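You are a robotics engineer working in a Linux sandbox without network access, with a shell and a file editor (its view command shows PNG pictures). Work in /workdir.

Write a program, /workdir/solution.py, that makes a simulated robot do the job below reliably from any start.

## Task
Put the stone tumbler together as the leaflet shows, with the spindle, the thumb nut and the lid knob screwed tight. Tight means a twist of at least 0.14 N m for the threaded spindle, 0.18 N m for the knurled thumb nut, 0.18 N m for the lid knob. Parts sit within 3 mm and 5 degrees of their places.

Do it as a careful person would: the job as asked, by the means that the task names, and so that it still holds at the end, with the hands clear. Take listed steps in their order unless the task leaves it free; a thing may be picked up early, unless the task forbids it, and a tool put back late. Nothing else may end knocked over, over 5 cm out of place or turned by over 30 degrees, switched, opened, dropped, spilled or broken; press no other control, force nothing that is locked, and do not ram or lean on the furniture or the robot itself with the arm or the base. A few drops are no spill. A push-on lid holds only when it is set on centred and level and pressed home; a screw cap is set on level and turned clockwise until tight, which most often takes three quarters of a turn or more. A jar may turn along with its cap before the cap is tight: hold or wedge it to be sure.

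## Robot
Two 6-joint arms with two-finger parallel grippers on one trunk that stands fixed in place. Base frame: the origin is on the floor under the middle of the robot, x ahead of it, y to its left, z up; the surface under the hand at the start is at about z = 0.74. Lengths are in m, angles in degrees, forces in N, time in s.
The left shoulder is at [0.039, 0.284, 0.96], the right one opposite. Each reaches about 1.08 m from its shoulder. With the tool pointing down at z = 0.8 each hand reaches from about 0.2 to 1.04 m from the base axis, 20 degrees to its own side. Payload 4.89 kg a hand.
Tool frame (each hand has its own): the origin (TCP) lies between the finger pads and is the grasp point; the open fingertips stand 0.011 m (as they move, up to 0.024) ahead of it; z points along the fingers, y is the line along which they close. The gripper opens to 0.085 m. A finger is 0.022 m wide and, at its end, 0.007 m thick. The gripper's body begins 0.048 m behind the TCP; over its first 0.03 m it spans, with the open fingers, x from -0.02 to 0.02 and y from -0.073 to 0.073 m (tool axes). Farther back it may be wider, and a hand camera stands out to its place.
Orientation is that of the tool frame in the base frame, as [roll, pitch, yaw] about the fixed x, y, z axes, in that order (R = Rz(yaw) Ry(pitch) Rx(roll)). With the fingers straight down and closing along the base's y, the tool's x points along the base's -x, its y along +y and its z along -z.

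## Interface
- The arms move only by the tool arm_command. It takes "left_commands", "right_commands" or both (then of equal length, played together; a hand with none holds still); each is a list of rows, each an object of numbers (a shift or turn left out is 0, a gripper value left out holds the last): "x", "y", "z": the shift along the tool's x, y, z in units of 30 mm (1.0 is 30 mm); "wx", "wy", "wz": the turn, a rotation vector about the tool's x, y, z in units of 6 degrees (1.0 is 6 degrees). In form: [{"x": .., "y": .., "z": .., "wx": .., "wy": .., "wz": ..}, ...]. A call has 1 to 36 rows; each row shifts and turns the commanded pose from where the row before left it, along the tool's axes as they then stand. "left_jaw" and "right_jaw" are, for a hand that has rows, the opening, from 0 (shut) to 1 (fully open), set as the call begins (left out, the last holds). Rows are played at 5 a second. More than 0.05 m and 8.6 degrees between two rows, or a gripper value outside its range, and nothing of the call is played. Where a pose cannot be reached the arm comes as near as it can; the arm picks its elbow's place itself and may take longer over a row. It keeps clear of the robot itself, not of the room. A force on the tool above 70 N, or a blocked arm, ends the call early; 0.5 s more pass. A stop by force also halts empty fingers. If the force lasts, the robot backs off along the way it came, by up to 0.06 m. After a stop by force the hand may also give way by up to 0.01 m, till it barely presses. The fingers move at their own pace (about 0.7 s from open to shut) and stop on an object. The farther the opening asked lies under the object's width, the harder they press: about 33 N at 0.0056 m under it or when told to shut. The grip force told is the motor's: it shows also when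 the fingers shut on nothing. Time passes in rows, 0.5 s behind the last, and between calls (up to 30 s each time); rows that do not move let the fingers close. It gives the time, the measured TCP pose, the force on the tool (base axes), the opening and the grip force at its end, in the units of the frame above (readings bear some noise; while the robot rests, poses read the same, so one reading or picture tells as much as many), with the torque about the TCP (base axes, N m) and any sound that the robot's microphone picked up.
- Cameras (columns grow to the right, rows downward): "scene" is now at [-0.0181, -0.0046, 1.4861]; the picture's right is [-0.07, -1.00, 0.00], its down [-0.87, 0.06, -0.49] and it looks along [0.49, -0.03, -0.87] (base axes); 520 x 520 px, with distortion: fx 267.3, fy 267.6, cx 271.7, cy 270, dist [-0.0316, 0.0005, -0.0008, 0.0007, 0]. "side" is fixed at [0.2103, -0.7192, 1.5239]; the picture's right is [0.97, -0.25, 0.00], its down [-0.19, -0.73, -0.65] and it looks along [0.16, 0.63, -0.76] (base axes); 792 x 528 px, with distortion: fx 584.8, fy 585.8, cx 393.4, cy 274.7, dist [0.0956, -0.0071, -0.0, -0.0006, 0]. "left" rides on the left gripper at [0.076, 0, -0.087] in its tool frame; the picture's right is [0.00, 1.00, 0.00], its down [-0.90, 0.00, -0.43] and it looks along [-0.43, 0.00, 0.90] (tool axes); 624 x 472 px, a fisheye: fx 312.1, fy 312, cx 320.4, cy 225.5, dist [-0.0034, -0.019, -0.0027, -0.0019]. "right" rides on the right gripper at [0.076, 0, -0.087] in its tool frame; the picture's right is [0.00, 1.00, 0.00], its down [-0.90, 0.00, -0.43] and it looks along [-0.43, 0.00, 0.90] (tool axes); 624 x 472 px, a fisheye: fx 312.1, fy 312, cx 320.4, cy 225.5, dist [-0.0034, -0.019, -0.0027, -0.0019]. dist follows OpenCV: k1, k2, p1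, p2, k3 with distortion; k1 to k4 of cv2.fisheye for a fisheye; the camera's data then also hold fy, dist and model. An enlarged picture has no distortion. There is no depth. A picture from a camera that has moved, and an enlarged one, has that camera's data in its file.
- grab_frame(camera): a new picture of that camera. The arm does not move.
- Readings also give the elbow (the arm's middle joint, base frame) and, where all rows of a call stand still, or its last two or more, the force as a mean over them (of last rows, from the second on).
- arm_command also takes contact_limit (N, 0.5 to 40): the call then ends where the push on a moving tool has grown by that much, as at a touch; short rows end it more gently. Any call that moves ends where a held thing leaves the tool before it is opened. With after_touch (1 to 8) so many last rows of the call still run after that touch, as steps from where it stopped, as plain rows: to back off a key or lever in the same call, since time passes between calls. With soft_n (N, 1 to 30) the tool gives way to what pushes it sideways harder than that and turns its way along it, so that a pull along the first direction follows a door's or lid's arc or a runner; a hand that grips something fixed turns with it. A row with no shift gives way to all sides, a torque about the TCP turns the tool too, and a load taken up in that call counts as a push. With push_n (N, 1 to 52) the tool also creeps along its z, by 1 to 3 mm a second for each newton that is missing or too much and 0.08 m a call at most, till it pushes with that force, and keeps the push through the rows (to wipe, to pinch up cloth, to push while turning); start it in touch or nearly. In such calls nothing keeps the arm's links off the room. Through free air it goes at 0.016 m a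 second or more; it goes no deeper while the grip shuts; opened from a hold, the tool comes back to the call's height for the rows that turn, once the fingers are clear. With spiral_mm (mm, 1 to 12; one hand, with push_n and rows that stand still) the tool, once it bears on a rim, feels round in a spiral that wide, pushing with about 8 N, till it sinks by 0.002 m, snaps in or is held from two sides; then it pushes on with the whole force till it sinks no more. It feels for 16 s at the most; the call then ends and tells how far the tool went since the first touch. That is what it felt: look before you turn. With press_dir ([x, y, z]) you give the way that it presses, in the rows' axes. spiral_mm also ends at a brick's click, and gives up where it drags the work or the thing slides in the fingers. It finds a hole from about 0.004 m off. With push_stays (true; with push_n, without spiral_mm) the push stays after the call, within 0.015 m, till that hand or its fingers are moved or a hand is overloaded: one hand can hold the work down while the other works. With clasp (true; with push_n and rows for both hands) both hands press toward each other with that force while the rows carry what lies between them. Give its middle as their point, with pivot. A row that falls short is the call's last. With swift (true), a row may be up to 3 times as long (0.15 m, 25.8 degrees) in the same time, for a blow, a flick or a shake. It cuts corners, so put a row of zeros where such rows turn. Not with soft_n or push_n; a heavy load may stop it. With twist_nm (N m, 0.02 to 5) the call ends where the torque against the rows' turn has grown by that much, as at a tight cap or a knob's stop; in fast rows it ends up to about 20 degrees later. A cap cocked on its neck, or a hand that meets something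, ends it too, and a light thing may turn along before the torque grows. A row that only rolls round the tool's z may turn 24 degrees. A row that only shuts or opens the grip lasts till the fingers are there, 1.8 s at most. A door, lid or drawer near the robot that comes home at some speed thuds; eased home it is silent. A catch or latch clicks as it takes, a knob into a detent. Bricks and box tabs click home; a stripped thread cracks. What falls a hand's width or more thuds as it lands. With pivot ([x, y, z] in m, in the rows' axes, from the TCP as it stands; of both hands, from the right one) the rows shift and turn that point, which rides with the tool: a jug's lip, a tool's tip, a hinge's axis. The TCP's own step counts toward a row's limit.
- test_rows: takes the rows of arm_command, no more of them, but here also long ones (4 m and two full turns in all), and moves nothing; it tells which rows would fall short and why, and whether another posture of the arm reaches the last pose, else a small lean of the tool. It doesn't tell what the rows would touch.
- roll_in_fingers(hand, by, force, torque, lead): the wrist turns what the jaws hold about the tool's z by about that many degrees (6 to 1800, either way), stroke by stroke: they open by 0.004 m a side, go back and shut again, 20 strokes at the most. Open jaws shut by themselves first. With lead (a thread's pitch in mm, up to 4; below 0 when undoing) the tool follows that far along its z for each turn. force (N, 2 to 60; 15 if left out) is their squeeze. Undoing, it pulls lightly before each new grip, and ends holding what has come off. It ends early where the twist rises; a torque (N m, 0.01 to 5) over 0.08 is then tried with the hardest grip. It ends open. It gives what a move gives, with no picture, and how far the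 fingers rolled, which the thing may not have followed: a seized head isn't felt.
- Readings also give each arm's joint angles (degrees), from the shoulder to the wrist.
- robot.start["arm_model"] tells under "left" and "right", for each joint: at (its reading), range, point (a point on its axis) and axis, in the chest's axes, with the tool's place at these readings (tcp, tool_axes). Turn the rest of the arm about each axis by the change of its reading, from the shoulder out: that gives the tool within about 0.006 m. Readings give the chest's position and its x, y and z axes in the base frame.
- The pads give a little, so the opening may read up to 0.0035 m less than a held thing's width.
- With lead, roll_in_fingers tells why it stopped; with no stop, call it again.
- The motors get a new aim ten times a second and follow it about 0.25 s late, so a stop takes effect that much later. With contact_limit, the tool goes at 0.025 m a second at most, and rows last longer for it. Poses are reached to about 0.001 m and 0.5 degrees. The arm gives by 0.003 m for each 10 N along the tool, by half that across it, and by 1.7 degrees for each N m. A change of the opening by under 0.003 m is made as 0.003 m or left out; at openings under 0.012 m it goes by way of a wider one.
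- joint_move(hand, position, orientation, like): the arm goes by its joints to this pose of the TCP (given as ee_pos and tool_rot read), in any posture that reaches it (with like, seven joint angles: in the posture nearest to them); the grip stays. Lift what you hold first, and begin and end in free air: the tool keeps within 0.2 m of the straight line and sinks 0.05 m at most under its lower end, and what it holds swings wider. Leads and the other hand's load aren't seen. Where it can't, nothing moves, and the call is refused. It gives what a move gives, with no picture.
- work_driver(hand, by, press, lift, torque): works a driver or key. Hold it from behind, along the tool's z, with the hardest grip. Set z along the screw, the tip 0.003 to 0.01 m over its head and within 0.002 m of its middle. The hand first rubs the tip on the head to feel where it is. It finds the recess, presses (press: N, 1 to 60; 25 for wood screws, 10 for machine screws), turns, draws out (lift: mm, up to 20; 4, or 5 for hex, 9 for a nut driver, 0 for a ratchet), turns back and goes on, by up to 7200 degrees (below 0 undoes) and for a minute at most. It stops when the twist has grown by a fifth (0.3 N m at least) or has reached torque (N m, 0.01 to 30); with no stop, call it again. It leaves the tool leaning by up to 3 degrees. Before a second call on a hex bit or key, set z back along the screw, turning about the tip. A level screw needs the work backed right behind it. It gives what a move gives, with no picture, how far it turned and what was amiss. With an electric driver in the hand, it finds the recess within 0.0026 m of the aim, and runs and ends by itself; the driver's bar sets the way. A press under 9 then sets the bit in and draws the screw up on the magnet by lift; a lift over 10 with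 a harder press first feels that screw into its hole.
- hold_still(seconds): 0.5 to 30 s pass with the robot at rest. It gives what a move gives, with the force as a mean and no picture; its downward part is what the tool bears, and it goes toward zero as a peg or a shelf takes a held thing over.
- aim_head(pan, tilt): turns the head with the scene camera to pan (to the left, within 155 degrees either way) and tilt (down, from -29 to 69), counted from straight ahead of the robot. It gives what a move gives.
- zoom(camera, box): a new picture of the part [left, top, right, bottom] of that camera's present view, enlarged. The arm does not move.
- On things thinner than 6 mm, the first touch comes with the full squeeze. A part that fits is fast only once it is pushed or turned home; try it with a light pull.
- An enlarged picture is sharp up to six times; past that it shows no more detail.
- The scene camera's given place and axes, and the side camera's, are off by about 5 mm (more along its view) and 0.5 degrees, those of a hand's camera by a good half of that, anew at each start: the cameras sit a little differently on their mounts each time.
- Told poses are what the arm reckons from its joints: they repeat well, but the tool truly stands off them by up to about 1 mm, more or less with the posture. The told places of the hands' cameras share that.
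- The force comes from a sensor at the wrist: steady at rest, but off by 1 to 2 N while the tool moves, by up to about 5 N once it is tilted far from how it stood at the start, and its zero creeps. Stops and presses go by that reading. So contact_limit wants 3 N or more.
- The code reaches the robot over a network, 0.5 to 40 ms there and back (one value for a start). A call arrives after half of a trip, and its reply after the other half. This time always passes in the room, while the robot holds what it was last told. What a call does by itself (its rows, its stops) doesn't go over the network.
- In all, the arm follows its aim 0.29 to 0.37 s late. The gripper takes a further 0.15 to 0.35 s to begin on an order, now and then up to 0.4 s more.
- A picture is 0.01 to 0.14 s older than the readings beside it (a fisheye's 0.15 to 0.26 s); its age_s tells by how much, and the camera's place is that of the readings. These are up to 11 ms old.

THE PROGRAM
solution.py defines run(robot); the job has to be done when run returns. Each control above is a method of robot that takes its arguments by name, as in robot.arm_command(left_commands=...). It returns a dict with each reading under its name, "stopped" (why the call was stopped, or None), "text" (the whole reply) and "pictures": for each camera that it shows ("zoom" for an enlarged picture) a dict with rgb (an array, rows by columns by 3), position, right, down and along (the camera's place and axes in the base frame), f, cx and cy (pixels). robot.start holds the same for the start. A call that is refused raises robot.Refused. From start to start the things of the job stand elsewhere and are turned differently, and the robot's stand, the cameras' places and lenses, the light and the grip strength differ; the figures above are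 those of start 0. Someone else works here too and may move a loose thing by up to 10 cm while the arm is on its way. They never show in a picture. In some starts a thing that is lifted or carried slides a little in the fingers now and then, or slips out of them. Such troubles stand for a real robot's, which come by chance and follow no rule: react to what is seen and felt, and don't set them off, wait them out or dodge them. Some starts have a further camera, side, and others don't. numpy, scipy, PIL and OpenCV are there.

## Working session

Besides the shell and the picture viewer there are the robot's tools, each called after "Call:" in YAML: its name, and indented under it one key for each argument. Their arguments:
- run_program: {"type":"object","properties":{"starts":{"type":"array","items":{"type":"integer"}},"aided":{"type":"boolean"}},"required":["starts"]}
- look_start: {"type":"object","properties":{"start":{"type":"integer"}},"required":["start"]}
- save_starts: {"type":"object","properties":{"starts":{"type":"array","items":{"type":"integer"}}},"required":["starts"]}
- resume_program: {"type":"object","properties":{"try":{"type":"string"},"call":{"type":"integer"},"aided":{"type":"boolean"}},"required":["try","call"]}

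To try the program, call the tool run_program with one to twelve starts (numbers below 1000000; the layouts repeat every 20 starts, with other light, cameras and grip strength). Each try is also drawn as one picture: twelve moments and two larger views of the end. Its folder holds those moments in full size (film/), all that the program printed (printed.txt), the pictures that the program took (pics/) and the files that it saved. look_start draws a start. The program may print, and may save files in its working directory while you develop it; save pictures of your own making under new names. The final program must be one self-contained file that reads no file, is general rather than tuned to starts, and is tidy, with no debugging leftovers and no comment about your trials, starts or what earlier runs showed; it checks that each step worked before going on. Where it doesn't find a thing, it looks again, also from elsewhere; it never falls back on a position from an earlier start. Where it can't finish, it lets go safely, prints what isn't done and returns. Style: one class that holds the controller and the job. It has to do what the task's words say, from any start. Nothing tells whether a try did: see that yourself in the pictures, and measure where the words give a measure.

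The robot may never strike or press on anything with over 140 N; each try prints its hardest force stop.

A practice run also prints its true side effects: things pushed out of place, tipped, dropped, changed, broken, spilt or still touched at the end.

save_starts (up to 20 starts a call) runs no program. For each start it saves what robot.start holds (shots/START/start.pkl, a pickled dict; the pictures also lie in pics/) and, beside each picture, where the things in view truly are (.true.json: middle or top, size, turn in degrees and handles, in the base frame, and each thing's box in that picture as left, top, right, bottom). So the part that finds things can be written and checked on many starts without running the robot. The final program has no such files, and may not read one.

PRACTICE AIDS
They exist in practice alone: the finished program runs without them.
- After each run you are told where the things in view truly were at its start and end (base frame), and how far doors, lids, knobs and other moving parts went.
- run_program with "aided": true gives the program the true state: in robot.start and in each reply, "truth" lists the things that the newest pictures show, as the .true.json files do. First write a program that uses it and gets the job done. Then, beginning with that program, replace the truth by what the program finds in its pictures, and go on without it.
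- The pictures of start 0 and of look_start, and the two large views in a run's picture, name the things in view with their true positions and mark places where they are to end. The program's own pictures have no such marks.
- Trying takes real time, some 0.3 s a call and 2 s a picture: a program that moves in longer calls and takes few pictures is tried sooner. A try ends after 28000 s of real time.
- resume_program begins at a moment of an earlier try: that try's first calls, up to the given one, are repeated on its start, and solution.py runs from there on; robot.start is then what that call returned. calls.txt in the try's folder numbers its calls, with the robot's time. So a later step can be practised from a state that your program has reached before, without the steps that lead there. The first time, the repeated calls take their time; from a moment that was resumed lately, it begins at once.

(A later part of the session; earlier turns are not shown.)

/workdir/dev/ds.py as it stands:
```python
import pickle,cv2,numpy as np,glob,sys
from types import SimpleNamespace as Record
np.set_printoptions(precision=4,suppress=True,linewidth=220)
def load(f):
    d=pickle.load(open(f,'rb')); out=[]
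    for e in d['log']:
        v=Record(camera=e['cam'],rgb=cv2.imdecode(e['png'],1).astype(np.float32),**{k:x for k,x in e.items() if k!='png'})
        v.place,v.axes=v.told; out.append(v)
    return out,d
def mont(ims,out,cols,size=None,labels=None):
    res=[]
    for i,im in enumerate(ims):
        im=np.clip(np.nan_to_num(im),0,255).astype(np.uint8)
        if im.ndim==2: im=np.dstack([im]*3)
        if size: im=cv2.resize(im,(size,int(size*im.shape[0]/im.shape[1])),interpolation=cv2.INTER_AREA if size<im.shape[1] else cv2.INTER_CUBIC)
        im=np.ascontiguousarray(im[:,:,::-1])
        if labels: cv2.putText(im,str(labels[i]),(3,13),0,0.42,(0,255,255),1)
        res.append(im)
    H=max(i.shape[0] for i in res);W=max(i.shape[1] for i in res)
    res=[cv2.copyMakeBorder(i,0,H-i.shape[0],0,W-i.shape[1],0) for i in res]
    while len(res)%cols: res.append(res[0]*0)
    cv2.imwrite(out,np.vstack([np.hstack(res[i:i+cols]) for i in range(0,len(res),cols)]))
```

Call:
run_program:
  starts: [112,113,114,115,116,117,118,119,120,121,122,123]

```text
start 112: the program ran to its end; ended at 673 s after 359 calls; force stops 0; side effects: none; picture: runs/035_start112/film.png
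truly, at the start (base frame, m): tumbler base middle [0.48, -0.096, 0.775], turned -90.0 degrees; coil spring middle [0.337, 0.117, 0.765], turned -75.0 degrees; coil spring middle [0.383, 0.175, 0.765], turned -82.0 degrees; coil spring middle [0.373, 0.075, 0.765], turned -88.0 degrees; coil spring middle [0.412, 0.135, 0.765], turned 54.0 degrees; tumbler deck middle [0.56, 0.142, 0.771], turned -100.0 degrees; tumbler bowl middle [0.403, -0.278, 0.783], turned 88.0 degrees; thick washer middle [0.34, -0.386, 0.753], turned 173.0 degrees; tumbler lid middle [0.552, -0.363, 0.757], turned 88.0 degrees; threaded spindle middle [0.453, 0.262, 0.758], turned 71.0 degrees; knurled thumb nut middle [0.445, -0.39, 0.755], turned -85.0 degrees; lid knob middle [0.552, -0.229, 0.759], turned -176.0 degrees; deck board middle [0.462, 0.163, 0.746], turned -96.0 degrees; tumbler leaflet middle [0.765, -0.097, 0.873], turned -89.0 degrees; bowl board middle [0.477, -0.321, 0.746], turned -92.0 degrees
truly, at the end (base frame, m): tumbler base middle [0.48, -0.096, 0.775], turned -90.0 degrees; coil spring middle [0.442, -0.058, 0.816], turned -67.0 degrees; coil spring middle [0.442, -0.134, 0.816], turned -82.0 degrees; coil spring middle [0.518, -0.134, 0.816], turned -81.0 degrees; coil spring middle [0.518, -0.058, 0.816], turned 66.0 degrees; tumbler deck middle [0.48, -0.095, 0.844], turned -90.0 degrees; tumbler bowl middle [0.403, -0.278, 0.783], turned 88.0 degrees; thick washer middle [0.34, -0.386, 0.753], turned 173.0 degrees; tumbler lid middle [0.552, -0.363, 0.757], turned 88.0 degrees; threaded spindle middle [0.451, 0.263, 0.758], turned 113.0 degrees; knurled thumb nut middle [0.445, -0.39, 0.755], turned -85.0 degrees; lid knob middle [0.552, -0.229,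 0.759], turned -176.0 degrees; deck board middle [0.462, 0.163, 0.746], turned -96.0 degrees; bowl board middle [0.477, -0.321, 0.746], turned -92.0 degrees
Trouble: no spindle was found that can be gripped.
Trouble: no spindle was found that can be gripped.
Trouble: no spindle was found that can be gripped.
Trouble: no spindle was found that can be gripped.
Trouble: no spindle was found that can be gripped.
Trouble: no spindle was found that can be gripped.
Trouble: no spindle was found that can be gripped.
Trouble: no spindle was found that can be gripped.
Not done: spindle, bowl, washer, thumb nut, lid, lid knob.

start 113: the program ran to its end; ended at 1077 s after 493 calls; force stops 0; side effects: none; picture: runs/035_start113/film.png
truly, at the start (base frame, m): tumbler base middle [0.468, -0.027, 0.775], turned -92.0 degrees; coil spring middle [0.388, 0.242, 0.765], turned -16.0 degrees; coil spring middle [0.297, 0.27, 0.765], turned -135.0 degrees; coil spring middle [0.359, 0.147, 0.765], turned 172.0 degrees; coil spring middle [0.327, 0.182, 0.765], turned -172.0 degrees; tumbler deck middle [0.5, 0.186, 0.771], turned -89.0 degrees; tumbler bowl middle [0.341, -0.28, 0.783], turned 99.0 degrees; thick washer middle [0.301, -0.402, 0.753], turned 44.0 degrees; tumbler lid middle [0.504, -0.336, 0.757], turned 99.0 degrees; threaded spindle middle [0.43, 0.311, 0.758], turned 107.0 degrees; knurled thumb nut middle [0.39, -0.379, 0.755], turned -120.0 degrees; lid knob middle [0.533, -0.205, 0.759], turned -179.0 degrees; tumbler leaflet middle [0.726, -0.064, 0.873], turned -92.0 degrees; deck board middle [0.431, 0.204, 0.746], turned -89.0 degrees; bowl board middle [0.422, -0.308, 0.746], turned -81.0 degrees
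truly, at the end (base frame, m): tumbler base middle [0.468, -0.027, 0.775], turned -92.0 degrees; coil spring middle [0.432, 0.013, 0.816], turned -25.0 degrees; coil spring middle [0.428, -0.063, 0.816], turned -140.0 degrees; coil spring middle [0.508, 0.009, 0.816], turned 154.0 degrees; coil spring middle [0.504, -0.067, 0.816], turned -171.0 degrees; tumbler deck middle [0.468, -0.027, 0.844], turned -94.0 degrees; tumbler bowl middle [0.468, -0.028, 0.871], turned 101.0 degrees; thick washer middle [0.467, -0.027, 0.887], turned 24.0 degrees; tumbler lid middle [0.468, -0.027, 0.914], turned 99.0 degrees; threaded spindle middle [0.468, -0.027, 0.894], turned 51.0 degrees; knurled thumb nut middle [0.468, -0.027, 0.898], turned -118.0 degrees; lid knob middle [0.468, -0.027, 0.932], turned 167.0 degrees; bowl board middle [0.422, -0.308, 0.746], turned -81.0 degrees; deck board middle [0.431, 0.204, 0.746], turned -89.0 degrees
The tumbler is put together.

start 114: the program ran to its end; ended at 1097 s after 489 calls; force stops 0; side effects: none; picture: runs/035_start114/film.png
truly, at the start (base frame, m): tumbler base middle [0.443, 0.073, 0.775], turned -93.0 degrees; coil spring middle [0.4, 0.384, 0.765], turned 34.0 degrees; coil spring middle [0.234, 0.297, 0.749], turned -87.0 degrees; coil spring middle [0.378, 0.332, 0.765], turned -34.0 degrees; coil spring middle [0.452, 0.414, 0.765], turned -130.0 degrees; tumbler deck middle [0.493, 0.295, 0.771], turned -88.0 degrees; tumbler bowl middle [0.352, -0.147, 0.783], turned 89.0 degrees; thick washer middle [0.296, -0.25, 0.753], turned 123.0 degrees; tumbler lid middle [0.502, -0.23, 0.757], turned 89.0 degrees; threaded spindle middle [0.391, 0.443, 0.754], turned 134.0 degrees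; knurled thumb nut middle [0.377, -0.27, 0.755], turned 89.0 degrees; lid knob middle [0.495, -0.108, 0.759], turned 59.0 degrees; tumbler leaflet middle [0.726, 0.045, 0.873], turned -95.0 degrees; deck board middle [0.424, 0.313, 0.746], turned -88.0 degrees; bowl board middle [0.427, -0.189, 0.746], turned -91.0 degrees
truly, at the end (base frame, m): tumbler base middle [0.443, 0.073, 0.775], turned -93.0 degrees; coil spring middle [0.407, 0.114, 0.816], turned 109.0 degrees; coil spring middle [0.478, 0.033, 0.816], turned 2.0 degrees; coil spring middle [0.402, 0.038, 0.816], turned -29.0 degrees; coil spring middle [0.483, 0.109, 0.816], turned -131.0 degrees; tumbler deck middle [0.443, 0.073, 0.844], turned -94.0 degrees; tumbler bowl middle [0.443, 0.074, 0.871], turned 87.0 degrees; thick washer middle [0.443, 0.073, 0.887], turned 121.0 degrees; tumbler lid middle [0.443, 0.073, 0.914], turned 89.0 degrees; threaded spindle middle [0.443, 0.073, 0.894], turned -75.0 degrees; knurled thumb nut middle [0.443, 0.073, 0.898], turned 30.0 degrees; lid knob middle [0.443, 0.073, 0.932], turned 91.0 degrees; bowl board middle [0.427, -0.189, 0.746], turned -91.0 degrees; deck board middle [0.424, 0.313, 0.746], turned -88.0 degrees
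Trouble: the fingers did not close on the spring.
The tumbler is put together.

start 115: the program ran to its end; ended at 994 s after 440 calls; force stops 0; side effects: none; picture: runs/035_start115/film.png
truly, at the start (base frame, m): tumbler base middle [0.495, -0.038, 0.775], turned -95.0 degrees; coil spring middle [0.426, 0.31, 0.765], turned -137.0 degrees; coil spring middle [0.494, 0.17, 0.765], turned 145.0 degrees; coil spring middle [0.424, 0.124, 0.765], turned 97.0 degrees; coil spring middle [0.455, 0.17, 0.765], turned -81.0 degrees; tumbler deck middle [0.616, 0.182, 0.771], turned -170.0 degrees; tumbler bowl middle [0.456, -0.232, 0.783], turned 88.0 degrees; thick washer middle [0.416, -0.353, 0.753], turned 88.0 degrees; tumbler lid middle [0.605, -0.318, 0.757], turned 88.0 degrees; threaded spindle middle [0.472, 0.243, 0.758], turned 122.0 degrees; knurled thumb nut middle [0.48, -0.335, 0.755], turned -74.0 degrees; lid knob middle [0.633, -0.197, 0.759], turned 88.0 degrees; deck board middle [0.522, 0.204, 0.746], turned -94.0 degrees; bowl board middle [0.531, -0.275, 0.746], turned -92.0 degrees; tumbler leaflet middle [0.818, 0.0, 0.873], turned -94.0 degrees
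truly, at the end (base frame, m): tumbler base middle [0.495, -0.038, 0.775], turned -95.0 degrees; coil spring middle [0.536, -0.004, 0.816], turned -138.0 degrees; coil spring middle [0.453, -0.073, 0.816], turned 151.0 degrees; coil spring middle [0.46, 0.003, 0.816], turned 101.0 degrees; coil spring middle [0.529, -0.08, 0.816], turned -76.0 degrees; tumbler deck middle [0.495, -0.038, 0.844], turned 174.0 degrees; tumbler bowl middle [0.495, -0.037, 0.871], turned 87.0 degrees; thick washer middle [0.495, -0.038, 0.887], turned 136.0 degrees; tumbler lid middle [0.495, -0.038, 0.914], turned 79.0 degrees; threaded spindle middle [0.495, -0.038, 0.894], turned 77.0 degrees; knurled thumb nut middle [0.495, -0.038, 0.898], turned -76.0 degrees; lid knob middle [0.495, -0.038, 0.932], turned 118.0 degrees; deck board middle [0.522, 0.204, 0.746], turned -94.0 degrees; bowl board middle [0.531, -0.275, 0.746], turned -92.0 degrees
The tumbler is put together.

start 116: the program ran to its end; ended at 1217 s after 545 calls; force stops 0; side effects: none; picture: runs/035_start116/film.png
truly, at the start (base frame, m): tumbler base middle [0.502, -0.084, 0.775], turned -98.0 degrees; coil spring middle [0.258, 0.066, 0.756], turned -156.0 degrees; coil spring middle [0.387, 0.135, 0.765], turned 116.0 degrees; coil spring middle [0.359, 0.059, 0.765], turned -178.0 degrees; coil spring middle [0.297, 0.116, 0.765], turned 144.0 degrees; tumbler deck middle [0.515, 0.13, 0.771], turned -157.0 degrees; tumbler bowl middle [0.338, -0.274, 0.783], turned 88.0 degrees; thick washer middle [0.298, -0.394, 0.753], turned 88.0 degrees; tumbler lid middle [0.487, -0.359, 0.757], turned 88.0 degrees; threaded spindle middle [0.318, 0.216, 0.758], turned -18.0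 degrees; knurled thumb nut middle [0.348, -0.381, 0.755], turned -79.0 degrees; lid knob middle [0.515, -0.238, 0.759], turned 88.0 degrees; bowl board middle [0.413, -0.316, 0.746], turned -92.0 degrees; deck board middle [0.425, 0.14, 0.746], turned -90.0 degrees; tumbler leaflet middle [0.72, -0.091, 0.873], turned -88.0 degrees
truly, at the end (base frame, m): tumbler base middle [0.502, -0.084, 0.775], turned -98.0 degrees; coil spring middle [0.533, -0.128, 0.816], turned -160.0 degrees; coil spring middle [0.545, -0.053, 0.816], turned 113.0 degrees; coil spring middle [0.47, -0.041, 0.816], turned -174.0 degrees; coil spring middle [0.458, -0.116, 0.816], turned 148.0 degrees; tumbler deck middle [0.502, -0.084, 0.844], turned 170.0 degrees; tumbler bowl middle [0.501, -0.083, 0.871], turned 86.0 degrees; thick washer middle [0.501, -0.084, 0.887], turned 87.0 degrees; tumbler lid middle [0.502, -0.084, 0.914], turned 88.0 degrees; threaded spindle middle [0.502, -0.084, 0.894], turned -135.0 degrees; knurled thumb nut middle [0.502, -0.084, 0.898], turned -81.0 degrees; lid knob middle [0.502, -0.084, 0.932], turned 77.0 degrees; bowl board middle [0.413, -0.316, 0.746], turned -92.0 degrees; deck board middle [0.425, 0.14, 0.746], turned -90.0 degrees
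Trouble: the fingers did not close on the spring.
Trouble: the lid knob left the fingers.
The tumbler is put together.

start 117: the program ran to its end; ended at 1099 s after 479 calls; force stops 0; side effects: none; picture: runs/035_start117/film.png
truly, at the start (base frame, m): tumbler base middle [0.451, -0.036, 0.775], turned 167.0 degrees; coil spring middle [0.283, 0.172, 0.765], turned -137.0 degrees; coil spring middle [0.26, 0.292, 0.765], turned 51.0 degrees; coil spring middle [0.407, 0.12, 0.765], turned 22.0 degrees; coil spring middle [0.41, 0.182, 0.765], turned -6.0 degrees; tumbler deck middle [0.503, 0.254, 0.771], turned 176.0 degrees; tumbler bowl middle [0.337, -0.23, 0.783], turned 90.0 degrees; thick washer middle [0.312, -0.366, 0.753], turned -110.0 degrees; tumbler lid middle [0.488, -0.311, 0.757], turned 90.0 degrees; threaded spindle middle [0.35, 0.241, 0.758], turned -142.0 degrees; knurled thumb nut middle [0.364, -0.353, 0.755], turned 90.0 degrees; lid knob middle [0.541, -0.209, 0.759], turned 7.0 degrees; tumbler leaflet middle [0.693, -0.014, 0.873], turned -91.0 degrees; deck board middle [0.403, 0.219, 0.746], turned -88.0 degrees; bowl board middle [0.413, -0.271, 0.746], turned -90.0 degrees
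truly, at the end (base frame, m): tumbler base middle [0.451, -0.036, 0.775], turned 167.0 degrees; coil spring middle [0.479, -0.082, 0.816], turned -132.0 degrees; coil spring middle [0.405, -0.064, 0.816], turned 70.0 degrees; coil spring middle [0.497, -0.008, 0.816], turned 23.0 degrees; coil spring middle [0.423, 0.01, 0.816], turned -4.0 degrees; tumbler deck middle [0.451, -0.036, 0.844], turned 166.0 degrees; tumbler bowl middle [0.451, -0.035, 0.871], turned 88.0 degrees; thick washer middle [0.451, -0.036, 0.887], turned -140.0 degrees; tumbler lid middle [0.452, -0.035, 0.914], turned 89.0 degrees; threaded spindle middle [0.451, -0.036, 0.894], turned 14.0 degrees; knurled thumb nut middle [0.451, -0.036, 0.898], turned 126.0 degrees; lid knob middle [0.451, -0.036, 0.932], turned -18.0 degrees; deck board middle [0.403, 0.219, 0.746], turned -88.0 degrees; bowl board middle [0.413, -0.271, 0.746], turned -90.0 degrees
The tumbler is put together.

start 118: the program ran to its end; ended at 1041 s after 464 calls; force stops 0; side effects: none; picture: runs/035_start118/film.png
truly, at the start (base frame, m): tumbler base middle [0.447, 0.011, 0.775], turned -93.0 degrees; coil spring middle [0.357, 0.335, 0.756], turned -2.0 degrees; coil spring middle [0.425, 0.159, 0.765], turned 89.0 degrees; coil spring middle [0.579, 0.312, 0.765], turned -125.0 degrees; coil spring middle [0.463, 0.215, 0.765], turned -84.0 degrees; tumbler deck middle [0.621, 0.203, 0.771], turned 173.0 degrees; tumbler bowl middle [0.449, -0.18, 0.783], turned 90.0 degrees; thick washer middle [0.38, -0.363, 0.744], turned -14.0 degrees; tumbler lid middle [0.601, -0.26, 0.757], turned 90.0 degrees; threaded spindle middle [0.52, 0.164, 0.759], turned -63.0 degrees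; knurled thumb nut middle [0.465, -0.31, 0.755], turned -22.0 degrees; lid knob middle [0.625, -0.138, 0.759], turned 90.0 degrees; deck board middle [0.525, 0.24, 0.746], turned -90.0 degrees; bowl board middle [0.525, -0.22, 0.746], turned -90.0 degrees; tumbler leaflet middle [0.824, 0.042, 0.873], turned -87.0 degrees
truly, at the end (base frame, m): tumbler base middle [0.447, 0.011, 0.775], turned -93.0 degrees; coil spring middle [0.488, 0.047, 0.816], turned 0.0 degrees; coil spring middle [0.412, 0.052, 0.816], turned 90.0 degrees; coil spring middle [0.406, -0.024, 0.816], turned -117.0 degrees; coil spring middle [0.482, -0.029, 0.816], turned -69.0 degrees; tumbler deck middle [0.447, 0.011, 0.844], turned 175.0 degrees; tumbler bowl middle [0.447, 0.012, 0.871], turned 88.0 degrees; thick washer middle [0.447, 0.011, 0.887], turned 73.0 degrees; tumbler lid middle [0.447, 0.011, 0.914], turned 89.0 degrees; threaded spindle middle [0.447, 0.011, 0.894], turned 163.0 degrees; knurled thumb nut middle [0.447, 0.011, 0.898], turned 43.0 degrees; lid knob middle [0.447, 0.011, 0.932], turned 112.0 degrees; bowl board middle [0.525, -0.22, 0.746], turned -90.0 degrees; deck board middle [0.525, 0.24, 0.746], turned -90.0 degrees
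The tumbler is put together.

start 119: the program ran to its end; ended at 612 s after 333 calls; force stops 0; side effects: none; picture: runs/035_start119/film.png
truly, at the start (base frame, m): tumbler base middle [0.502, 0.065, 0.775], turned -92.0 degrees; coil spring middle [0.495, 0.301, 0.765], turned 62.0 degrees; coil spring middle [0.39, 0.37, 0.765], turned 129.0 degrees; coil spring middle [0.46, 0.338, 0.765], turned 92.0 degrees; coil spring middle [0.46, 0.4, 0.765], turned -8.0 degrees; tumbler deck middle [0.595, 0.282, 0.771], turned -92.0 degrees; tumbler bowl middle [0.446, -0.152, 0.783], turned 96.0 degrees; thick washer middle [0.505, -0.328, 0.744], turned -113.0 degrees; tumbler lid middle [0.605, -0.217, 0.757], turned 96.0 degrees; threaded spindle middle [0.466, 0.224, 0.759], turned -83.0 degrees; knurled thumb nut middle [0.503, -0.27, 0.755], turned 29.0 degrees; lid knob middle [0.606, -0.073, 0.759], turned 120.0 degrees; bowl board middle [0.525, -0.185, 0.746], turned -84.0 degrees; deck board middle [0.527, 0.304, 0.746], turned -92.0 degrees; tumbler leaflet middle [0.822, 0.076, 0.873], turned -92.0 degrees
truly, at the end (base frame, m): tumbler base middle [0.502, 0.065, 0.775], turned -92.0 degrees; coil spring middle [0.627, 0.211, 0.758], turned -72.0 degrees; coil spring middle [0.463, 0.028, 0.816], turned 128.0 degrees; coil spring middle [0.466, 0.105, 0.816], turned 92.0 degrees; coil spring middle [0.541, 0.102, 0.816], turned -8.0 degrees; tumbler deck middle [0.595, 0.282, 0.771], turned -92.0 degrees; tumbler bowl middle [0.446, -0.152, 0.783], turned 96.0 degrees; thick washer middle [0.505, -0.328, 0.744], turned -113.0 degrees; tumbler lid middle [0.605, -0.217, 0.757], turned 96.0 degrees; threaded spindle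 middle [0.462, 0.223, 0.759], turned -154.0 degrees; knurled thumb nut middle [0.503, -0.27, 0.755], turned 29.0 degrees; lid knob middle [0.606, -0.073, 0.759], turned 120.0 degrees; bowl board middle [0.525, -0.185, 0.746], turned -84.0 degrees; deck board middle [0.527, 0.304, 0.746], turned -92.0 degrees
Trouble: the spring left the fingers.
Trouble: the spring left the fingers.
Trouble: no spring was found that can be gripped.
Trouble: no spring was found that can be gripped.
Trouble: no spring was found that can be gripped.
Trouble: no spring was found that can be gripped.
Trouble: no spring was found that can be gripped.
Trouble: no spring was found that can be gripped.
Trouble: no spring was found that can be gripped.
Trouble: no spring was found that can be gripped.
Not done: spring, deck, spindle, bowl, washer, thumb nut, lid, lid knob.

start 120: the program ran to its end; ended at 1100 s after 493 calls; force stops 0; side effects: none; picture: runs/035_start120/film.png
truly, at the start (base frame, m): tumbler base middle [0.392, -0.04, 0.775], turned -79.0 degrees; coil spring middle [0.418, 0.295, 0.765], turned -31.0 degrees; coil spring middle [0.288, 0.137, 0.765], turned 10.0 degrees; coil spring middle [0.355, 0.167, 0.765], turned 19.0 degrees; coil spring middle [0.395, 0.211, 0.765], turned 131.0 degrees; tumbler deck middle [0.49, 0.207, 0.771], turned -84.0 degrees; tumbler bowl middle [0.354, -0.249, 0.783], turned 92.0 degrees; thick washer middle [0.258, -0.408, 0.744], turned -31.0 degrees; tumbler lid middle [0.509, -0.323, 0.757], turned 92.0 degrees; threaded spindle middle [0.278, 0.223, 0.758], turned -141.0 degrees; knurled thumb nut middle [0.387, -0.37, 0.755], turned 92.0 degrees; lid knob middle [0.51, -0.202, 0.759], turned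 70.0 degrees; deck board middle [0.42, 0.219, 0.746], turned -84.0 degrees; bowl board middle [0.431, -0.286, 0.746], turned -88.0 degrees; tumbler leaflet middle [0.722, 0.017, 0.873], turned -89.0 degrees
truly, at the end (base frame, m): tumbler base middle [0.392, -0.04, 0.775], turned -79.0 degrees; coil spring middle [0.422, 0.005, 0.816], turned -27.0 degrees; coil spring middle [0.347, -0.01, 0.816], turned 15.0 degrees; coil spring middle [0.362, -0.084, 0.816], turned 20.0 degrees; coil spring middle [0.436, -0.07, 0.816], turned 132.0 degrees; tumbler deck middle [0.392, -0.04, 0.844], turned -79.0 degrees; tumbler bowl middle [0.391, -0.039, 0.871], turned 95.0 degrees; thick washer middle [0.392, -0.04, 0.887], turned -31.0 degrees; tumbler lid middle [0.392, -0.041, 0.914], turned 96.0 degrees; threaded spindle middle [0.392, -0.04, 0.894], turned 41.0 degrees; knurled thumb nut middle [0.392, -0.04, 0.898], turned 83.0 degrees; lid knob middle [0.392, -0.04, 0.932], turned 98.0 degrees; deck board middle [0.42, 0.219, 0.746], turned -84.0 degrees; bowl board middle [0.431, -0.286, 0.746], turned -88.0 degrees
Trouble: the thumb nut left the fingers.
Trouble: the thumb nut left the fingers.
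The tumbler is put together.

start 121: the program ran to its end; ended at 1189 s after 527 calls; force stops 0; side effects: none; picture: runs/035_start121/film.png
truly, at the start (base frame, m): tumbler base middle [0.402, 0.019, 0.775], turned -92.0 degrees; coil spring middle [0.288, 0.087, 0.749], turned -1.0 degrees; coil spring middle [0.319, 0.158, 0.765], turned -55.0 degrees; coil spring middle [0.318, 0.279, 0.765], turned 87.0 degrees; coil spring middle [0.347, 0.224, 0.765], turned 16.0 degrees; tumbler deck middle [0.493, 0.232, 0.771], turned -86.0 degrees; tumbler bowl middle [0.358, -0.176, 0.783], turned 88.0 degrees; thick washer middle [0.318, -0.296, 0.753], turned 88.0 degrees; tumbler lid middle [0.508, -0.261, 0.757], turned 88.0 degrees; threaded spindle middle [0.388, 0.252, 0.758], turned 167.0 degrees; knurled thumb nut middle [0.256, -0.355, 0.746], turned 97.0 degrees; lid knob middle [0.509, -0.131, 0.759], turned -163.0 degrees; tumbler leaflet middle [0.719, 0.058, 0.873], turned -89.0 degrees; bowl board middle [0.433, -0.218, 0.746], turned -92.0 degrees; deck board middle [0.424, 0.247, 0.746], turned -86.0 degrees
truly, at the end (base frame, m): tumbler base middle [0.402, 0.02, 0.775], turned -92.0 degrees; coil spring middle [0.442, 0.056, 0.816], turned 173.0 degrees; coil spring middle [0.366, 0.059, 0.816], turned -68.0 degrees; coil spring middle [0.363, -0.017, 0.816], turned 86.0 degrees; coil spring middle [0.439, -0.02, 0.816], turned 20.0 degrees; tumbler deck middle [0.402, 0.019, 0.844], turned -93.0 degrees; tumbler bowl middle [0.401, 0.019, 0.871], turned 80.0 degrees; thick washer middle [0.402, 0.019, 0.887], turned 165.0 degrees; tumbler lid middle [0.402, 0.02, 0.914], turned 87.0 degrees; threaded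 spindle middle [0.402, 0.019, 0.894], turned -116.0 degrees; knurled thumb nut middle [0.402, 0.019, 0.898], turned 68.0 degrees; lid knob middle [0.402, 0.019, 0.932], turned 107.0 degrees; bowl board middle [0.433, -0.218, 0.746], turned -92.0 degrees; deck board middle [0.424, 0.247, 0.746], turned -86.0 degrees
Trouble: the fingers did not close on the thumb nut.
Trouble: the thumb nut left the fingers.
Trouble: the thumb nut left the fingers.
Trouble: the thumb nut left the fingers.
The tumbler is put together.

start 122: the program ran to its end; ended at 1105 s after 511 calls; force stops 0; side effects: none; picture: runs/035_start122/film.png
truly, at the start (base frame, m): tumbler base middle [0.53, -0.039, 0.775], turned 8.0 degrees; coil spring middle [0.513, 0.275, 0.765], turned -18.0 degrees; coil spring middle [0.309, 0.069, 0.756], turned 162.0 degrees; coil spring middle [0.296, 0.173, 0.749], turned 102.0 degrees; coil spring middle [0.431, 0.234, 0.765], turned -9.0 degrees; tumbler deck middle [0.552, 0.163, 0.771], turned -91.0 degrees; tumbler bowl middle [0.407, -0.247, 0.783], turned 91.0 degrees; thick washer middle [0.396, -0.351, 0.753], turned -5.0 degrees; tumbler lid middle [0.56, -0.325, 0.757], turned 91.0 degrees; threaded spindle middle [0.385, 0.288, 0.758], turned 56.0 degrees; knurled thumb nut middle [0.459, -0.365, 0.755], turned 163.0 degrees; lid knob middle [0.552, -0.198, 0.759], turned -30.0 degrees; tumbler leaflet middle [0.763, -0.038, 0.873], turned -89.0 degrees; bowl board middle [0.483, -0.286, 0.746], turned -89.0 degrees; deck board middle [0.485, 0.184, 0.746], turned -91.0 degrees
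truly, at the end (base frame, m): tumbler base middle [0.53, -0.039, 0.775], turned 8.0 degrees; coil spring middle [0.487, -0.006, 0.816], turned -15.0 degrees; coil spring middle [0.573, -0.072, 0.816], turned 131.0 degrees; coil spring middle [0.497, -0.082, 0.816], turned 24.0 degrees; coil spring middle [0.562, 0.004, 0.816], turned -13.0 degrees; tumbler deck middle [0.53, -0.039, 0.844], turned -83.0 degrees; tumbler bowl middle [0.53, -0.039, 0.871], turned 90.0 degrees; thick washer middle [0.53, -0.039, 0.887], turned -7.0 degrees; tumbler lid middle [0.531, -0.038, 0.914], turned 94.0 degrees; threaded spindle middle [0.53, -0.039, 0.894], turned -127.0 degrees; knurled thumb nut middle [0.53, -0.039, 0.898], turned 149.0 degrees; lid knob middle [0.53, -0.039, 0.932], turned -133.0 degrees; bowl board middle [0.483, -0.286, 0.746], turned -89.0 degrees; deck board middle [0.485, 0.184, 0.746], turned -91.0 degrees
Trouble: the deck left the fingers.
Trouble: the lid knob left the fingers.
The tumbler is put together.

start 123: the program ran to its end; ended at 1071 s after 458 calls; force stops 0; side effects: none; picture: runs/035_start123/film.png
truly, at the start (base frame, m): tumbler base middle [0.564, -0.041, 0.775], turned -94.0 degrees; coil spring middle [0.543, 0.302, 0.756], turned -58.0 degrees; coil spring middle [0.564, 0.115, 0.765], turned 39.0 degrees; coil spring middle [0.576, 0.197, 0.765], turned 86.0 degrees; coil spring middle [0.499, 0.266, 0.765], turned 21.0 degrees; tumbler deck middle [0.694, 0.231, 0.771], turned -10.0 degrees; tumbler bowl middle [0.561, -0.235, 0.783], turned 91.0 degrees; thick washer middle [0.544, -0.375, 0.753], turned 46.0 degrees; tumbler lid middle [0.715, -0.312, 0.757], turned 91.0 degrees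; threaded spindle middle [0.483, 0.207, 0.758], turned 149.0 degrees; knurled thumb nut middle [0.604, -0.354, 0.755], turned -45.0 degrees; lid knob middle [0.702, -0.191, 0.759], turned -140.0 degrees; bowl board middle [0.638, -0.273, 0.746], turned -89.0 degrees; deck board middle [0.612, 0.176, 0.746], turned -91.0 degrees
truly, at the end (base frame, m): tumbler base middle [0.517, -0.058, 0.775], turned -95.0 degrees; coil spring middle [0.559, -0.024, 0.816], turned -74.0 degrees; coil spring middle [0.476, -0.092, 0.816], turned 29.0 degrees; coil spring middle [0.552, -0.1, 0.816], turned 76.0 degrees; coil spring middle [0.483, -0.017, 0.816], turned -41.0 degrees; tumbler deck middle [0.517, -0.058, 0.844], turned -6.0 degrees; tumbler bowl middle [0.517, -0.058, 0.871], turned 90.0 degrees; thick washer middle [0.516, -0.058, 0.887], turned 133.0 degrees; tumbler lid middle [0.517, -0.058, 0.914], turned 91.0 degrees; threaded spindle middle [0.517, -0.058, 0.894], turned -112.0 degrees; knurled thumb nut middle [0.517, -0.058, 0.898], turned -57.0 degrees; lid knob middle [0.517, -0.058, 0.932], turned -112.0 degrees; deck board middle [0.62, 0.175, 0.746], turned -91.0 degrees; bowl board middle [0.638, -0.273, 0.746], turned -89.0 degrees
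Trouble: the base was not seen clearly.
The tumbler is put together.
```

View /workdir/runs/035_start112/film.png

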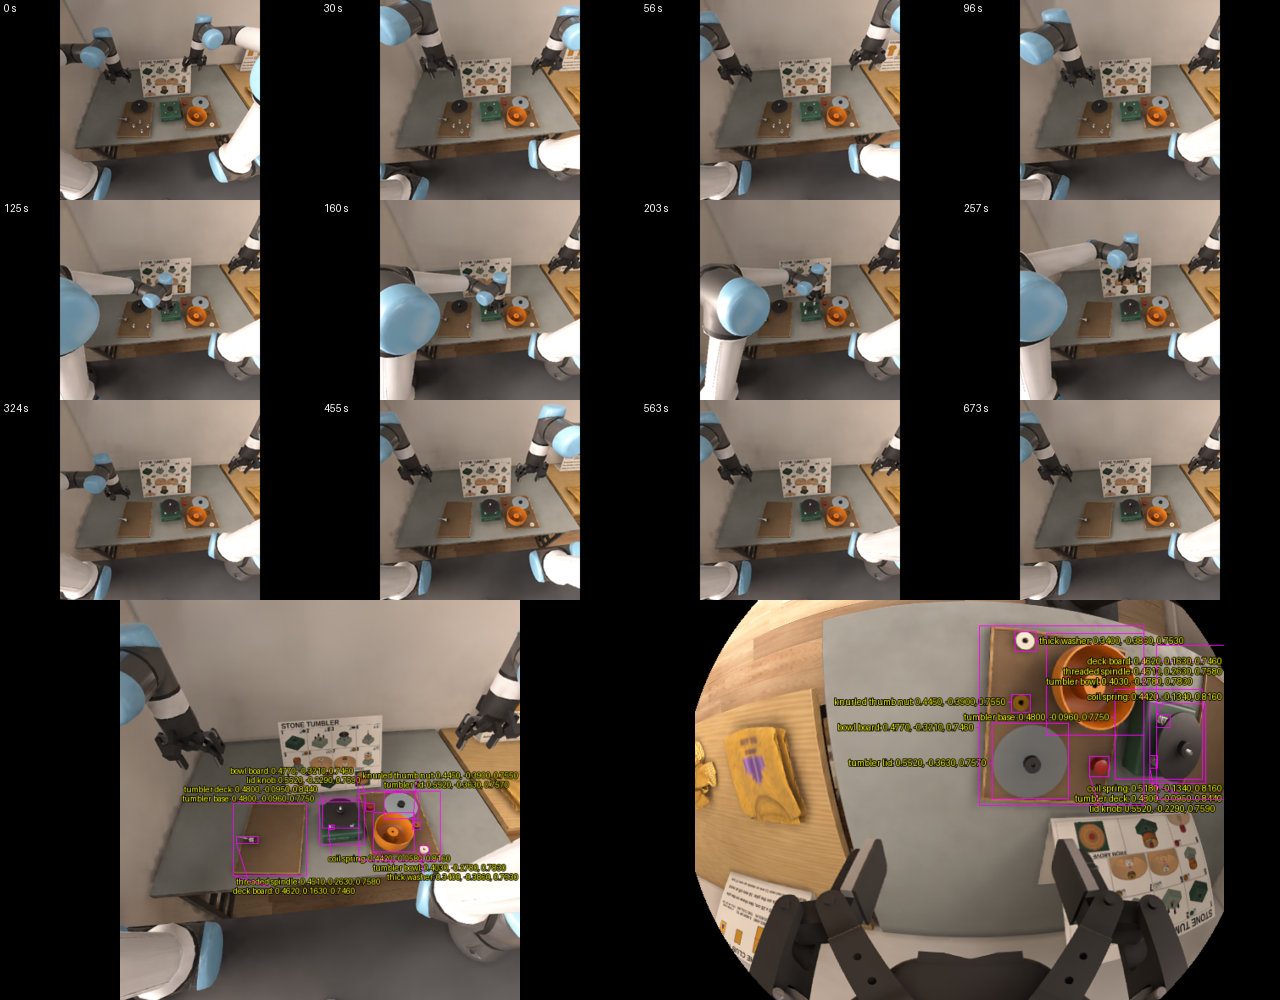

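View /workdir/runs/035_start119/film.png

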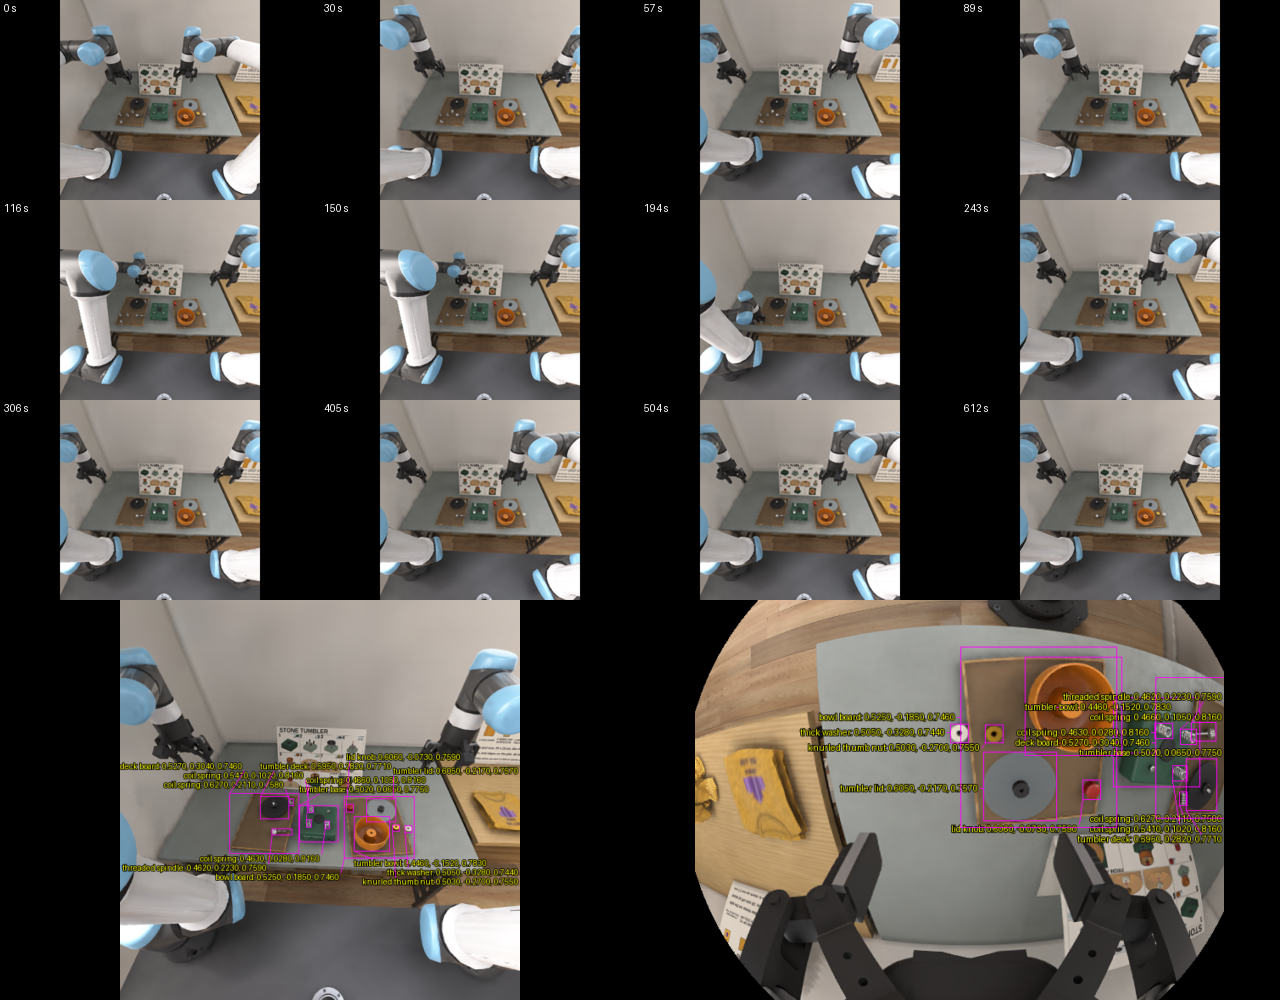

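```bash
cd /workdir; ls runs/035_start112 runs/035_start112/pics | head -120; cat dev/p1.py; cat dev/build.sh; ls dev dev/src
```

```text
runs/035_start112:
calls.txt
film
film.png
pics
printed.txt
solution.py

runs/035_start112/pics:
000_left.json
000_left.png
000_right.json
000_right.png
000_scene.json
000_scene.png
000_side.json
000_side.png
005_zoom.json
005_zoom.png
008_zoom.json
008_zoom.png
010_zoom.json
010_zoom.png
013_zoom.json
013_zoom.png
017_zoom.json
017_zoom.png
021_zoom.json
021_zoom.png
025_zoom.json
025_zoom.png
028_zoom.json
028_zoom.png
032_zoom.json
032_zoom.png
036_zoom.json
036_zoom.png
040_zoom.json
040_zoom.png
044_zoom.json
044_zoom.png
048_zoom.json
048_zoom.png
056_zoom.json
056_zoom.png
064_zoom.json
064_zoom.png
068_zoom.json
068_zoom.png
071_zoom.json
071_zoom.png
075_zoom.json
075_zoom.png
083_zoom.json
083_zoom.png
091_zoom.json
091_zoom.png
095_zoom.json
095_zoom.png
098_zoom.json
098_zoom.png
102_zoom.json
102_zoom.png
109_zoom.json
109_zoom.png
117_zoom.json
117_zoom.png
121_zoom.json
121_zoom.png
124_zoom.json
124_zoom.png
128_zoom.json
128_zoom.png
131_zoom.json
131_zoom.png
138_zoom.json
138_zoom.png
146_zoom.json
146_zoom.png
149_zoom.json
149_zoom.png
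153_zoom.json
153_zoom.png
161_zoom.json
161_zoom.png
165_zoom.json
165_zoom.png
166_zoom.json
166_zoom.png
177_zoom.json
177_zoom.png
180_zoom.json
180_zoom.png
183_zoom.json
183_zoom.png
186_zoom.json
186_zoom.png
190_zoom.json
190_zoom.png
193_zoom.json
193_zoom.png
198_zoom.json
198_zoom.png
201_zoom.json
201_zoom.png
205_zoom.json
205_zoom.png
209_zoom.json
209_zoom.png
212_zoom.json
212_zoom.png
216_zoom.json
216_zoom.png
219_zoom.json
219_zoom.png
222_zoom.json
222_zoom.png
225_zoom.json
225_zoom.png
230_zoom.json
import sys,os; sys.path.insert(0,'dev')
from ds import *
exec(''.join(open('dev/src/'+n).read() for n in sorted(os.listdir('dev/src')) if n.endswith('.py')))
FILES=sorted(glob.glob('runs/01[56]_start*/data.pkl'),key=lambda f:int(f.split('start')[1].split('/')[0]))
A=Assembler.__new__(Assembler)
def num(f): return int(f.split('start')[1].split('/')[0])
def show(sh): return np.exp(sh.image)-20
NAME={'spring':'coil spring','deck':'tumbler deck','spindle':'threaded spindle','bowl':'tumbler bowl','washer':'thick washer','thumb nut':'knurled thumb nut','lid':'tumbler lid','lid knob':'lid knob'}
def allviews(pattern,test):
    for r in sorted(sum([glob.glob('runs/'+p) for p in pattern.split()],[])):
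        if not os.path.exists(r+'/views.pkl'): continue
        f=open(r+'/views.pkl','rb')
        while True:
            try: e=pickle.load(f)
            except EOFError: break
            v=Record(**e); v.run=r[5:]
            if not test(v): continue
            v.rgb=cv2.imdecode(v.png,1).astype(np.float32); yield A.corrected(v,v.err)
cd /workdir; cat dev/src/*.py dev/hook.py > solution.py
python - "$@" <<'PY'
import sys,pickle,base64,zlib,numpy as np
st=None
if len(sys.argv)>1:
    d=pickle.load(open('runs/%s/state_%03d.pkl'%(sys.argv[1],int(sys.argv[2])),'rb'))
    d['now']={k:v for k,v in d['now'].items() if k not in('pictures','truth','text')}
    d['lens']={k:dict(v,rgb=np.zeros_like(v['rgb'])) for k,v in d['lens'].items()}
    st=base64.b64encode(zlib.compress(pickle.dumps(d))).decode()
import os; open('solution.py','a').write('STATE=%r\nINJECT=%s\nLIMIT=%s\n'%(st,os.environ.get('INJECT','None'),os.environ.get('LIMIT','99')))
PY
python -m py_compile solution.py && wc -l solution.py
dev:
build.sh
c1.py
drops.py
ds.py
e1.py
e10.py
e11.py
e2.py
e3.py
e4.py
e5.py
e6.py
e7.py
e8.py
e9.py
ed.py
final.sh
hook.py
kin.py
lg.sh
lib0.py
mont.py
p1.py
slides.py
src
util.py
vw.py

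dev/src:
a_head.py
b_motion.py
c_see.py
d_shape.py
e_find.py
f_plan.py
g_job.py
```

```bash
cd /workdir && cat dev/mont.py; sed -n 175,240p runs/035_start112/calls.txt | cut -c1-160; cat dev/hook.py
```

```text
import sys,cv2,numpy as np
out=sys.argv[1]; cols=int(sys.argv[2]); fs=sys.argv[3:]
import os
sc=float(os.environ.get('S',1))
ims=[]
for f in fs:
    im=cv2.imread(f)
    if sc!=1: im=cv2.resize(im,None,fx=sc,fy=sc,interpolation=cv2.INTER_AREA if sc<1 else cv2.INTER_CUBIC)
    cv2.putText(im,os.path.basename(f)[:-4],(4,16),0,0.5,(0,255,255),1); ims.append(im)
H=max(i.shape[0] for i in ims);W=max(i.shape[1] for i in ims)
ims=[cv2.copyMakeBorder(i,0,H-i.shape[0],0,W-i.shape[1],0) for i in ims]
while len(ims)%cols: ims.append(ims[0]*0)
cv2.imwrite(out,np.vstack([np.hstack(ims[i:i+cols]) for i in range(0,len(ims),cols)]))
175 314.1 s arm_command
176 314.2 s zoom
177 315.9 s test_rows
178 319.1 s arm_command
179 319.2 s zoom
180 320.9 s test_rows
181 323.6 s arm_command
182 323.6 s zoom
183 325.4 s test_rows
184 328.0 s arm_command
185 328.0 s zoom
186 329.8 s test_rows
187 332.4 s arm_command
188 332.4 s zoom
189 334.1 s test_rows
190 337.9 s arm_command
191 338.0 s zoom
192 343.4 s arm_command
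193 343.4 s test_rows
194 346.2 s arm_command
195 346.2 s zoom
196 352.2 s test_rows
197 354.9 s arm_command
198 354.9 s zoom
199 362.1 s arm_command
200 362.1 s test_rows
201 364.1 s arm_command
202 364.1 s zoom
203 365.9 s test_rows
204 368.5 s arm_command
205 368.6 s zoom
206 370.3 s test_rows
207 372.9 s arm_command
208 372.9 s zoom
209 374.7 s test_rows
210 377.3 s arm_command
211 377.4 s zoom
212 379.0 s test_rows
213 382.9 s arm_command
214 382.9 s zoom
215 388.2 s arm_command
216 388.2 s test_rows
217 391.1 s arm_command
218 391.1 s zoom
219 396.8 s test_rows
220 399.4 s arm_command
221 399.4 s zoom
222 405.4 s test_rows
223 409.7 s arm_command
224 409.7 s zoom
225 414.0 s arm_command
226 414.1 s test_rows
227 418.1 s arm_command
228 418.1 s zoom
229 419.8 s test_rows
230 423.1 s arm_command
231 423.1 s zoom
232 424.8 s test_rows
233 427.4 s arm_command
234 427.4 s zoom
235 429.1 s test_rows
236 431.7 s arm_command
237 431.8 s zoom
238 433.4 s test_rows
239 436.1 s arm_command
240 436.1 s zoom


# ---- dev only
import pickle,traceback
BASETEST=False
np.set_printoptions(precision=4,suppress=True,linewidth=220)
NAME={'spring':'coil spring','deck':'tumbler deck','spindle':'threaded spindle','bowl':'tumbler bowl','washer':'thick washer','thumb nut':'knurled thumb nut','lid':'tumbler lid','lid knob':'lid knob'}
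TALL={'spring':.032,'deck':.044,'spindle':.082,'bowl':.069,'washer':.009,'thumb nut':.012,'lid':.016,'lid knob':.021}
class Spy:
    always=property(lambda s:len(s.A.placed)>=8)
    def __init__(s,r):
        s.r=r; s.start=r.start; s.Refused=r.Refused; s.n=0; s.truth={}; s.note(r.start); s.views=[]; s.f=open('log.txt','w'); s.A=None;  s.t=0
    def say(s,*a): print(*a,file=s.f,flush=True)
    def note(s,rep):
        got={}
        for t in rep.get('truth') or []: got.setdefault(t['name'],[]).append(t)
        s.truth.update(got); s.fresh=got
    def held(s,part,place,axes):
        ts=s.fresh.get(NAME[part.name])
        if not ts: return s.say('   truth: not in view')
        t=min(ts,key=lambda t:np.linalg.norm(np.array(t['centre'])-place)); c=axes.T@(np.array(t['centre'])-place)+[0,0,TALL[part.name]/2]
        s.say('   truth: foot',c,'tilt',t.get('tilt'),'yaw',t['yaw'],'hand',np.round(angles_of(axes),1))
    def inject(s,f,k):
        A=s.A; ld=A.load; h=A.hand; rows=k.get('%s_commands'%h,[])
        if not hasattr(s.__class__,'rng'): s.__class__.rng=np.random.default_rng(int(abs(s.start['pictures']['left']['rgb'][::50,::50].sum()))); s.__class__.did=set()
        if ld and len(rows)>12 and len(k)==1 and not hasattr(ld,'seen'):
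            ld.seen=1; key=(len(A.placed))
            if key not in s.did and ld.part.name in INJECT:
                s.did.add(key); p,lo,hi=INJECT[ld.part.name]
                if s.rng.random()<p:
                    n=int(s.rng.uniform(lo,hi)*(len(rows)-3)); s.say('INJECT',ld.part.name,'row',n,'of',len(rows))
                    f(**{h+'_commands':rows[:n]}); f(**{h+'_commands':rows[n:n+3],h+'_jaw':(ld.part.width+0.008)/0.085}); s.n+=2
                    return f(**{h+'_commands':STILL*2,h+'_jaw':0.})
        return f(**k)
    def __getattr__(s,name):
        f=getattr(s.r,name)
        def call(**k):
            if name=='arm_command' and INJECT: rep=s.inject(f,k)
            else: rep=f(**k)
            s.n+=1; s.note(rep); s.t=rep.get('time_s',s.t)
            if name in('arm_command','roll_in_fingers','joint_move'):
                h='left' if 'left_commands' in k or k.get('hand')=='left' else 'right'
                s.say('#%d t%.0f %s n%d'%(s.n,rep['time_s'],h[0],len(k.get(h+'_commands',[]))),np.array(rep[h+'_ee_pos']),np.round(angles_of(Rotation.from_euler('xyz',rep[h+'_tool_rot'],degrees=True).as_matrix())),'F',rep[h+'_force'],'Mz',rep[h+'_moment'][2],'w',rep[h+'_grip_width'],{a:b for a,b in k.items() if 'commands' not in a and 'jaw' not in a} or '',(rep['stopped'] or '')[:90],rep.get('heard',''))
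            return rep
        return call
def watch(A,spy):
    """logs calls of chosen methods, keeps all views and the state"""
    def wrap(name):
        f=getattr(A,name)
        def g(*a,**k):
            if name=='install':
                if len(A.placed)>=LIMIT: raise EOFError
                if len(A.placed) in (5,7,10) and A.hand and not a[0] and not A.load and BASETEST:
                    try: b=A.find_covered_base([t for t in A.placed if t.part in (DECK,BOWL,LID)][-1]); spy.say('BASETEST',len(A.placed),((b.centre-A.base.centre)[:2]*1000).round(1),round(wrapped(b.yaw-A.base.yaw,90),1))
                    except RuntimeError: spy.say('BASETEST',len(A.placed),'not found')
                pickle.dump({n:x for n,x in vars(A).items() if n not in('robot',) and not callable(x)},open('state_%03d.pkl'%spy.n,'wb')); spy.say('=== install',STEPS[len(A.placed)].name,'call',spy.n,'t',spy.t)
            r=f(*a,**k)
            if name=='look':
                fr=traceback.extract_stack(limit=4); tag=fr[-2].name if fr[-2].name!='look_down' else fr[-3].name
                spy.views.append(dict(tag=tag,cam=a[0],n=spy.n,centre=a[1],matrix=r.matrix,told=r.told,err=A.mount_error[a[0]],png=cv2.imencode('.jpg',r.rgb.astype(np.uint8),[1,97])[1],tool={h:A.pose(h) for h in HANDS},truth=dict(spy.fresh),part=A.load.part.name if A.load else None,load=A.load.foot.copy() if A.load else None,done=len(A.placed)))
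                pickle.dump(spy.views[-1],open('views.pkl','ab'))
            elif name=='survey': spy.say('survey',[(t.part.name,np.round(t.foot[:2],3).tolist()) for t in r])
            elif name=='inspect':
                ts=spy.fresh.get(NAME[a[0].part.name]); t=ts and min(ts,key=lambda t:apart(np.array(t['centre']),a[0].foot))
                spy.say('inspect',a[0].part.name,r and (r.foot,r.heading),'truth',t and (t['centre'],t.get('tilt')))
            elif name=='choose_grip': spy.say('no grip') if not r else spy.say('grip',r.purpose,'yaw %.0f tilt %.0f room %.4f'%(r.yaw,r.tilt,r.room))
            elif name=='choose_release': spy.say('release',r.place,np.round(angles_of(r.axes)),'room %.4f'%r.room)
            elif name=='calibrate': spy.say('calib',r,A.mount_error[A.hand].round(2),A.base.centre,round(A.base.yaw,2),'truth',[(t['centre'],t['yaw']) for t in spy.truth.get('tumbler base',[])])
            return r
        setattr(A,name,g)
    for n in('look','survey','inspect','choose_grip','choose_release','calibrate','install'): wrap(n)
def run(robot):
    spy=Spy(robot)
    if STATE:
        import base64,zlib
        A=Assembler.__new__(Assembler); vars(A).update(pickle.loads(zlib.decompress(base64.b64decode(STATE)))); A.robot=spy; A.knob_heading=0.; A.failed_grips=[]; A.now.update(robot.start); A.prepare=lambda _:None
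        for t in A.placed+A.loose: t.part=next(p for p in STEPS if p.name==t.part.name); t.crooked=False
    else: A=Assembler(spy)
    spy.A=A; watch(A,spy)
    try: A.run()
    except EOFError: pass
    print('placed',len(A.placed),'t',spy.t)
```

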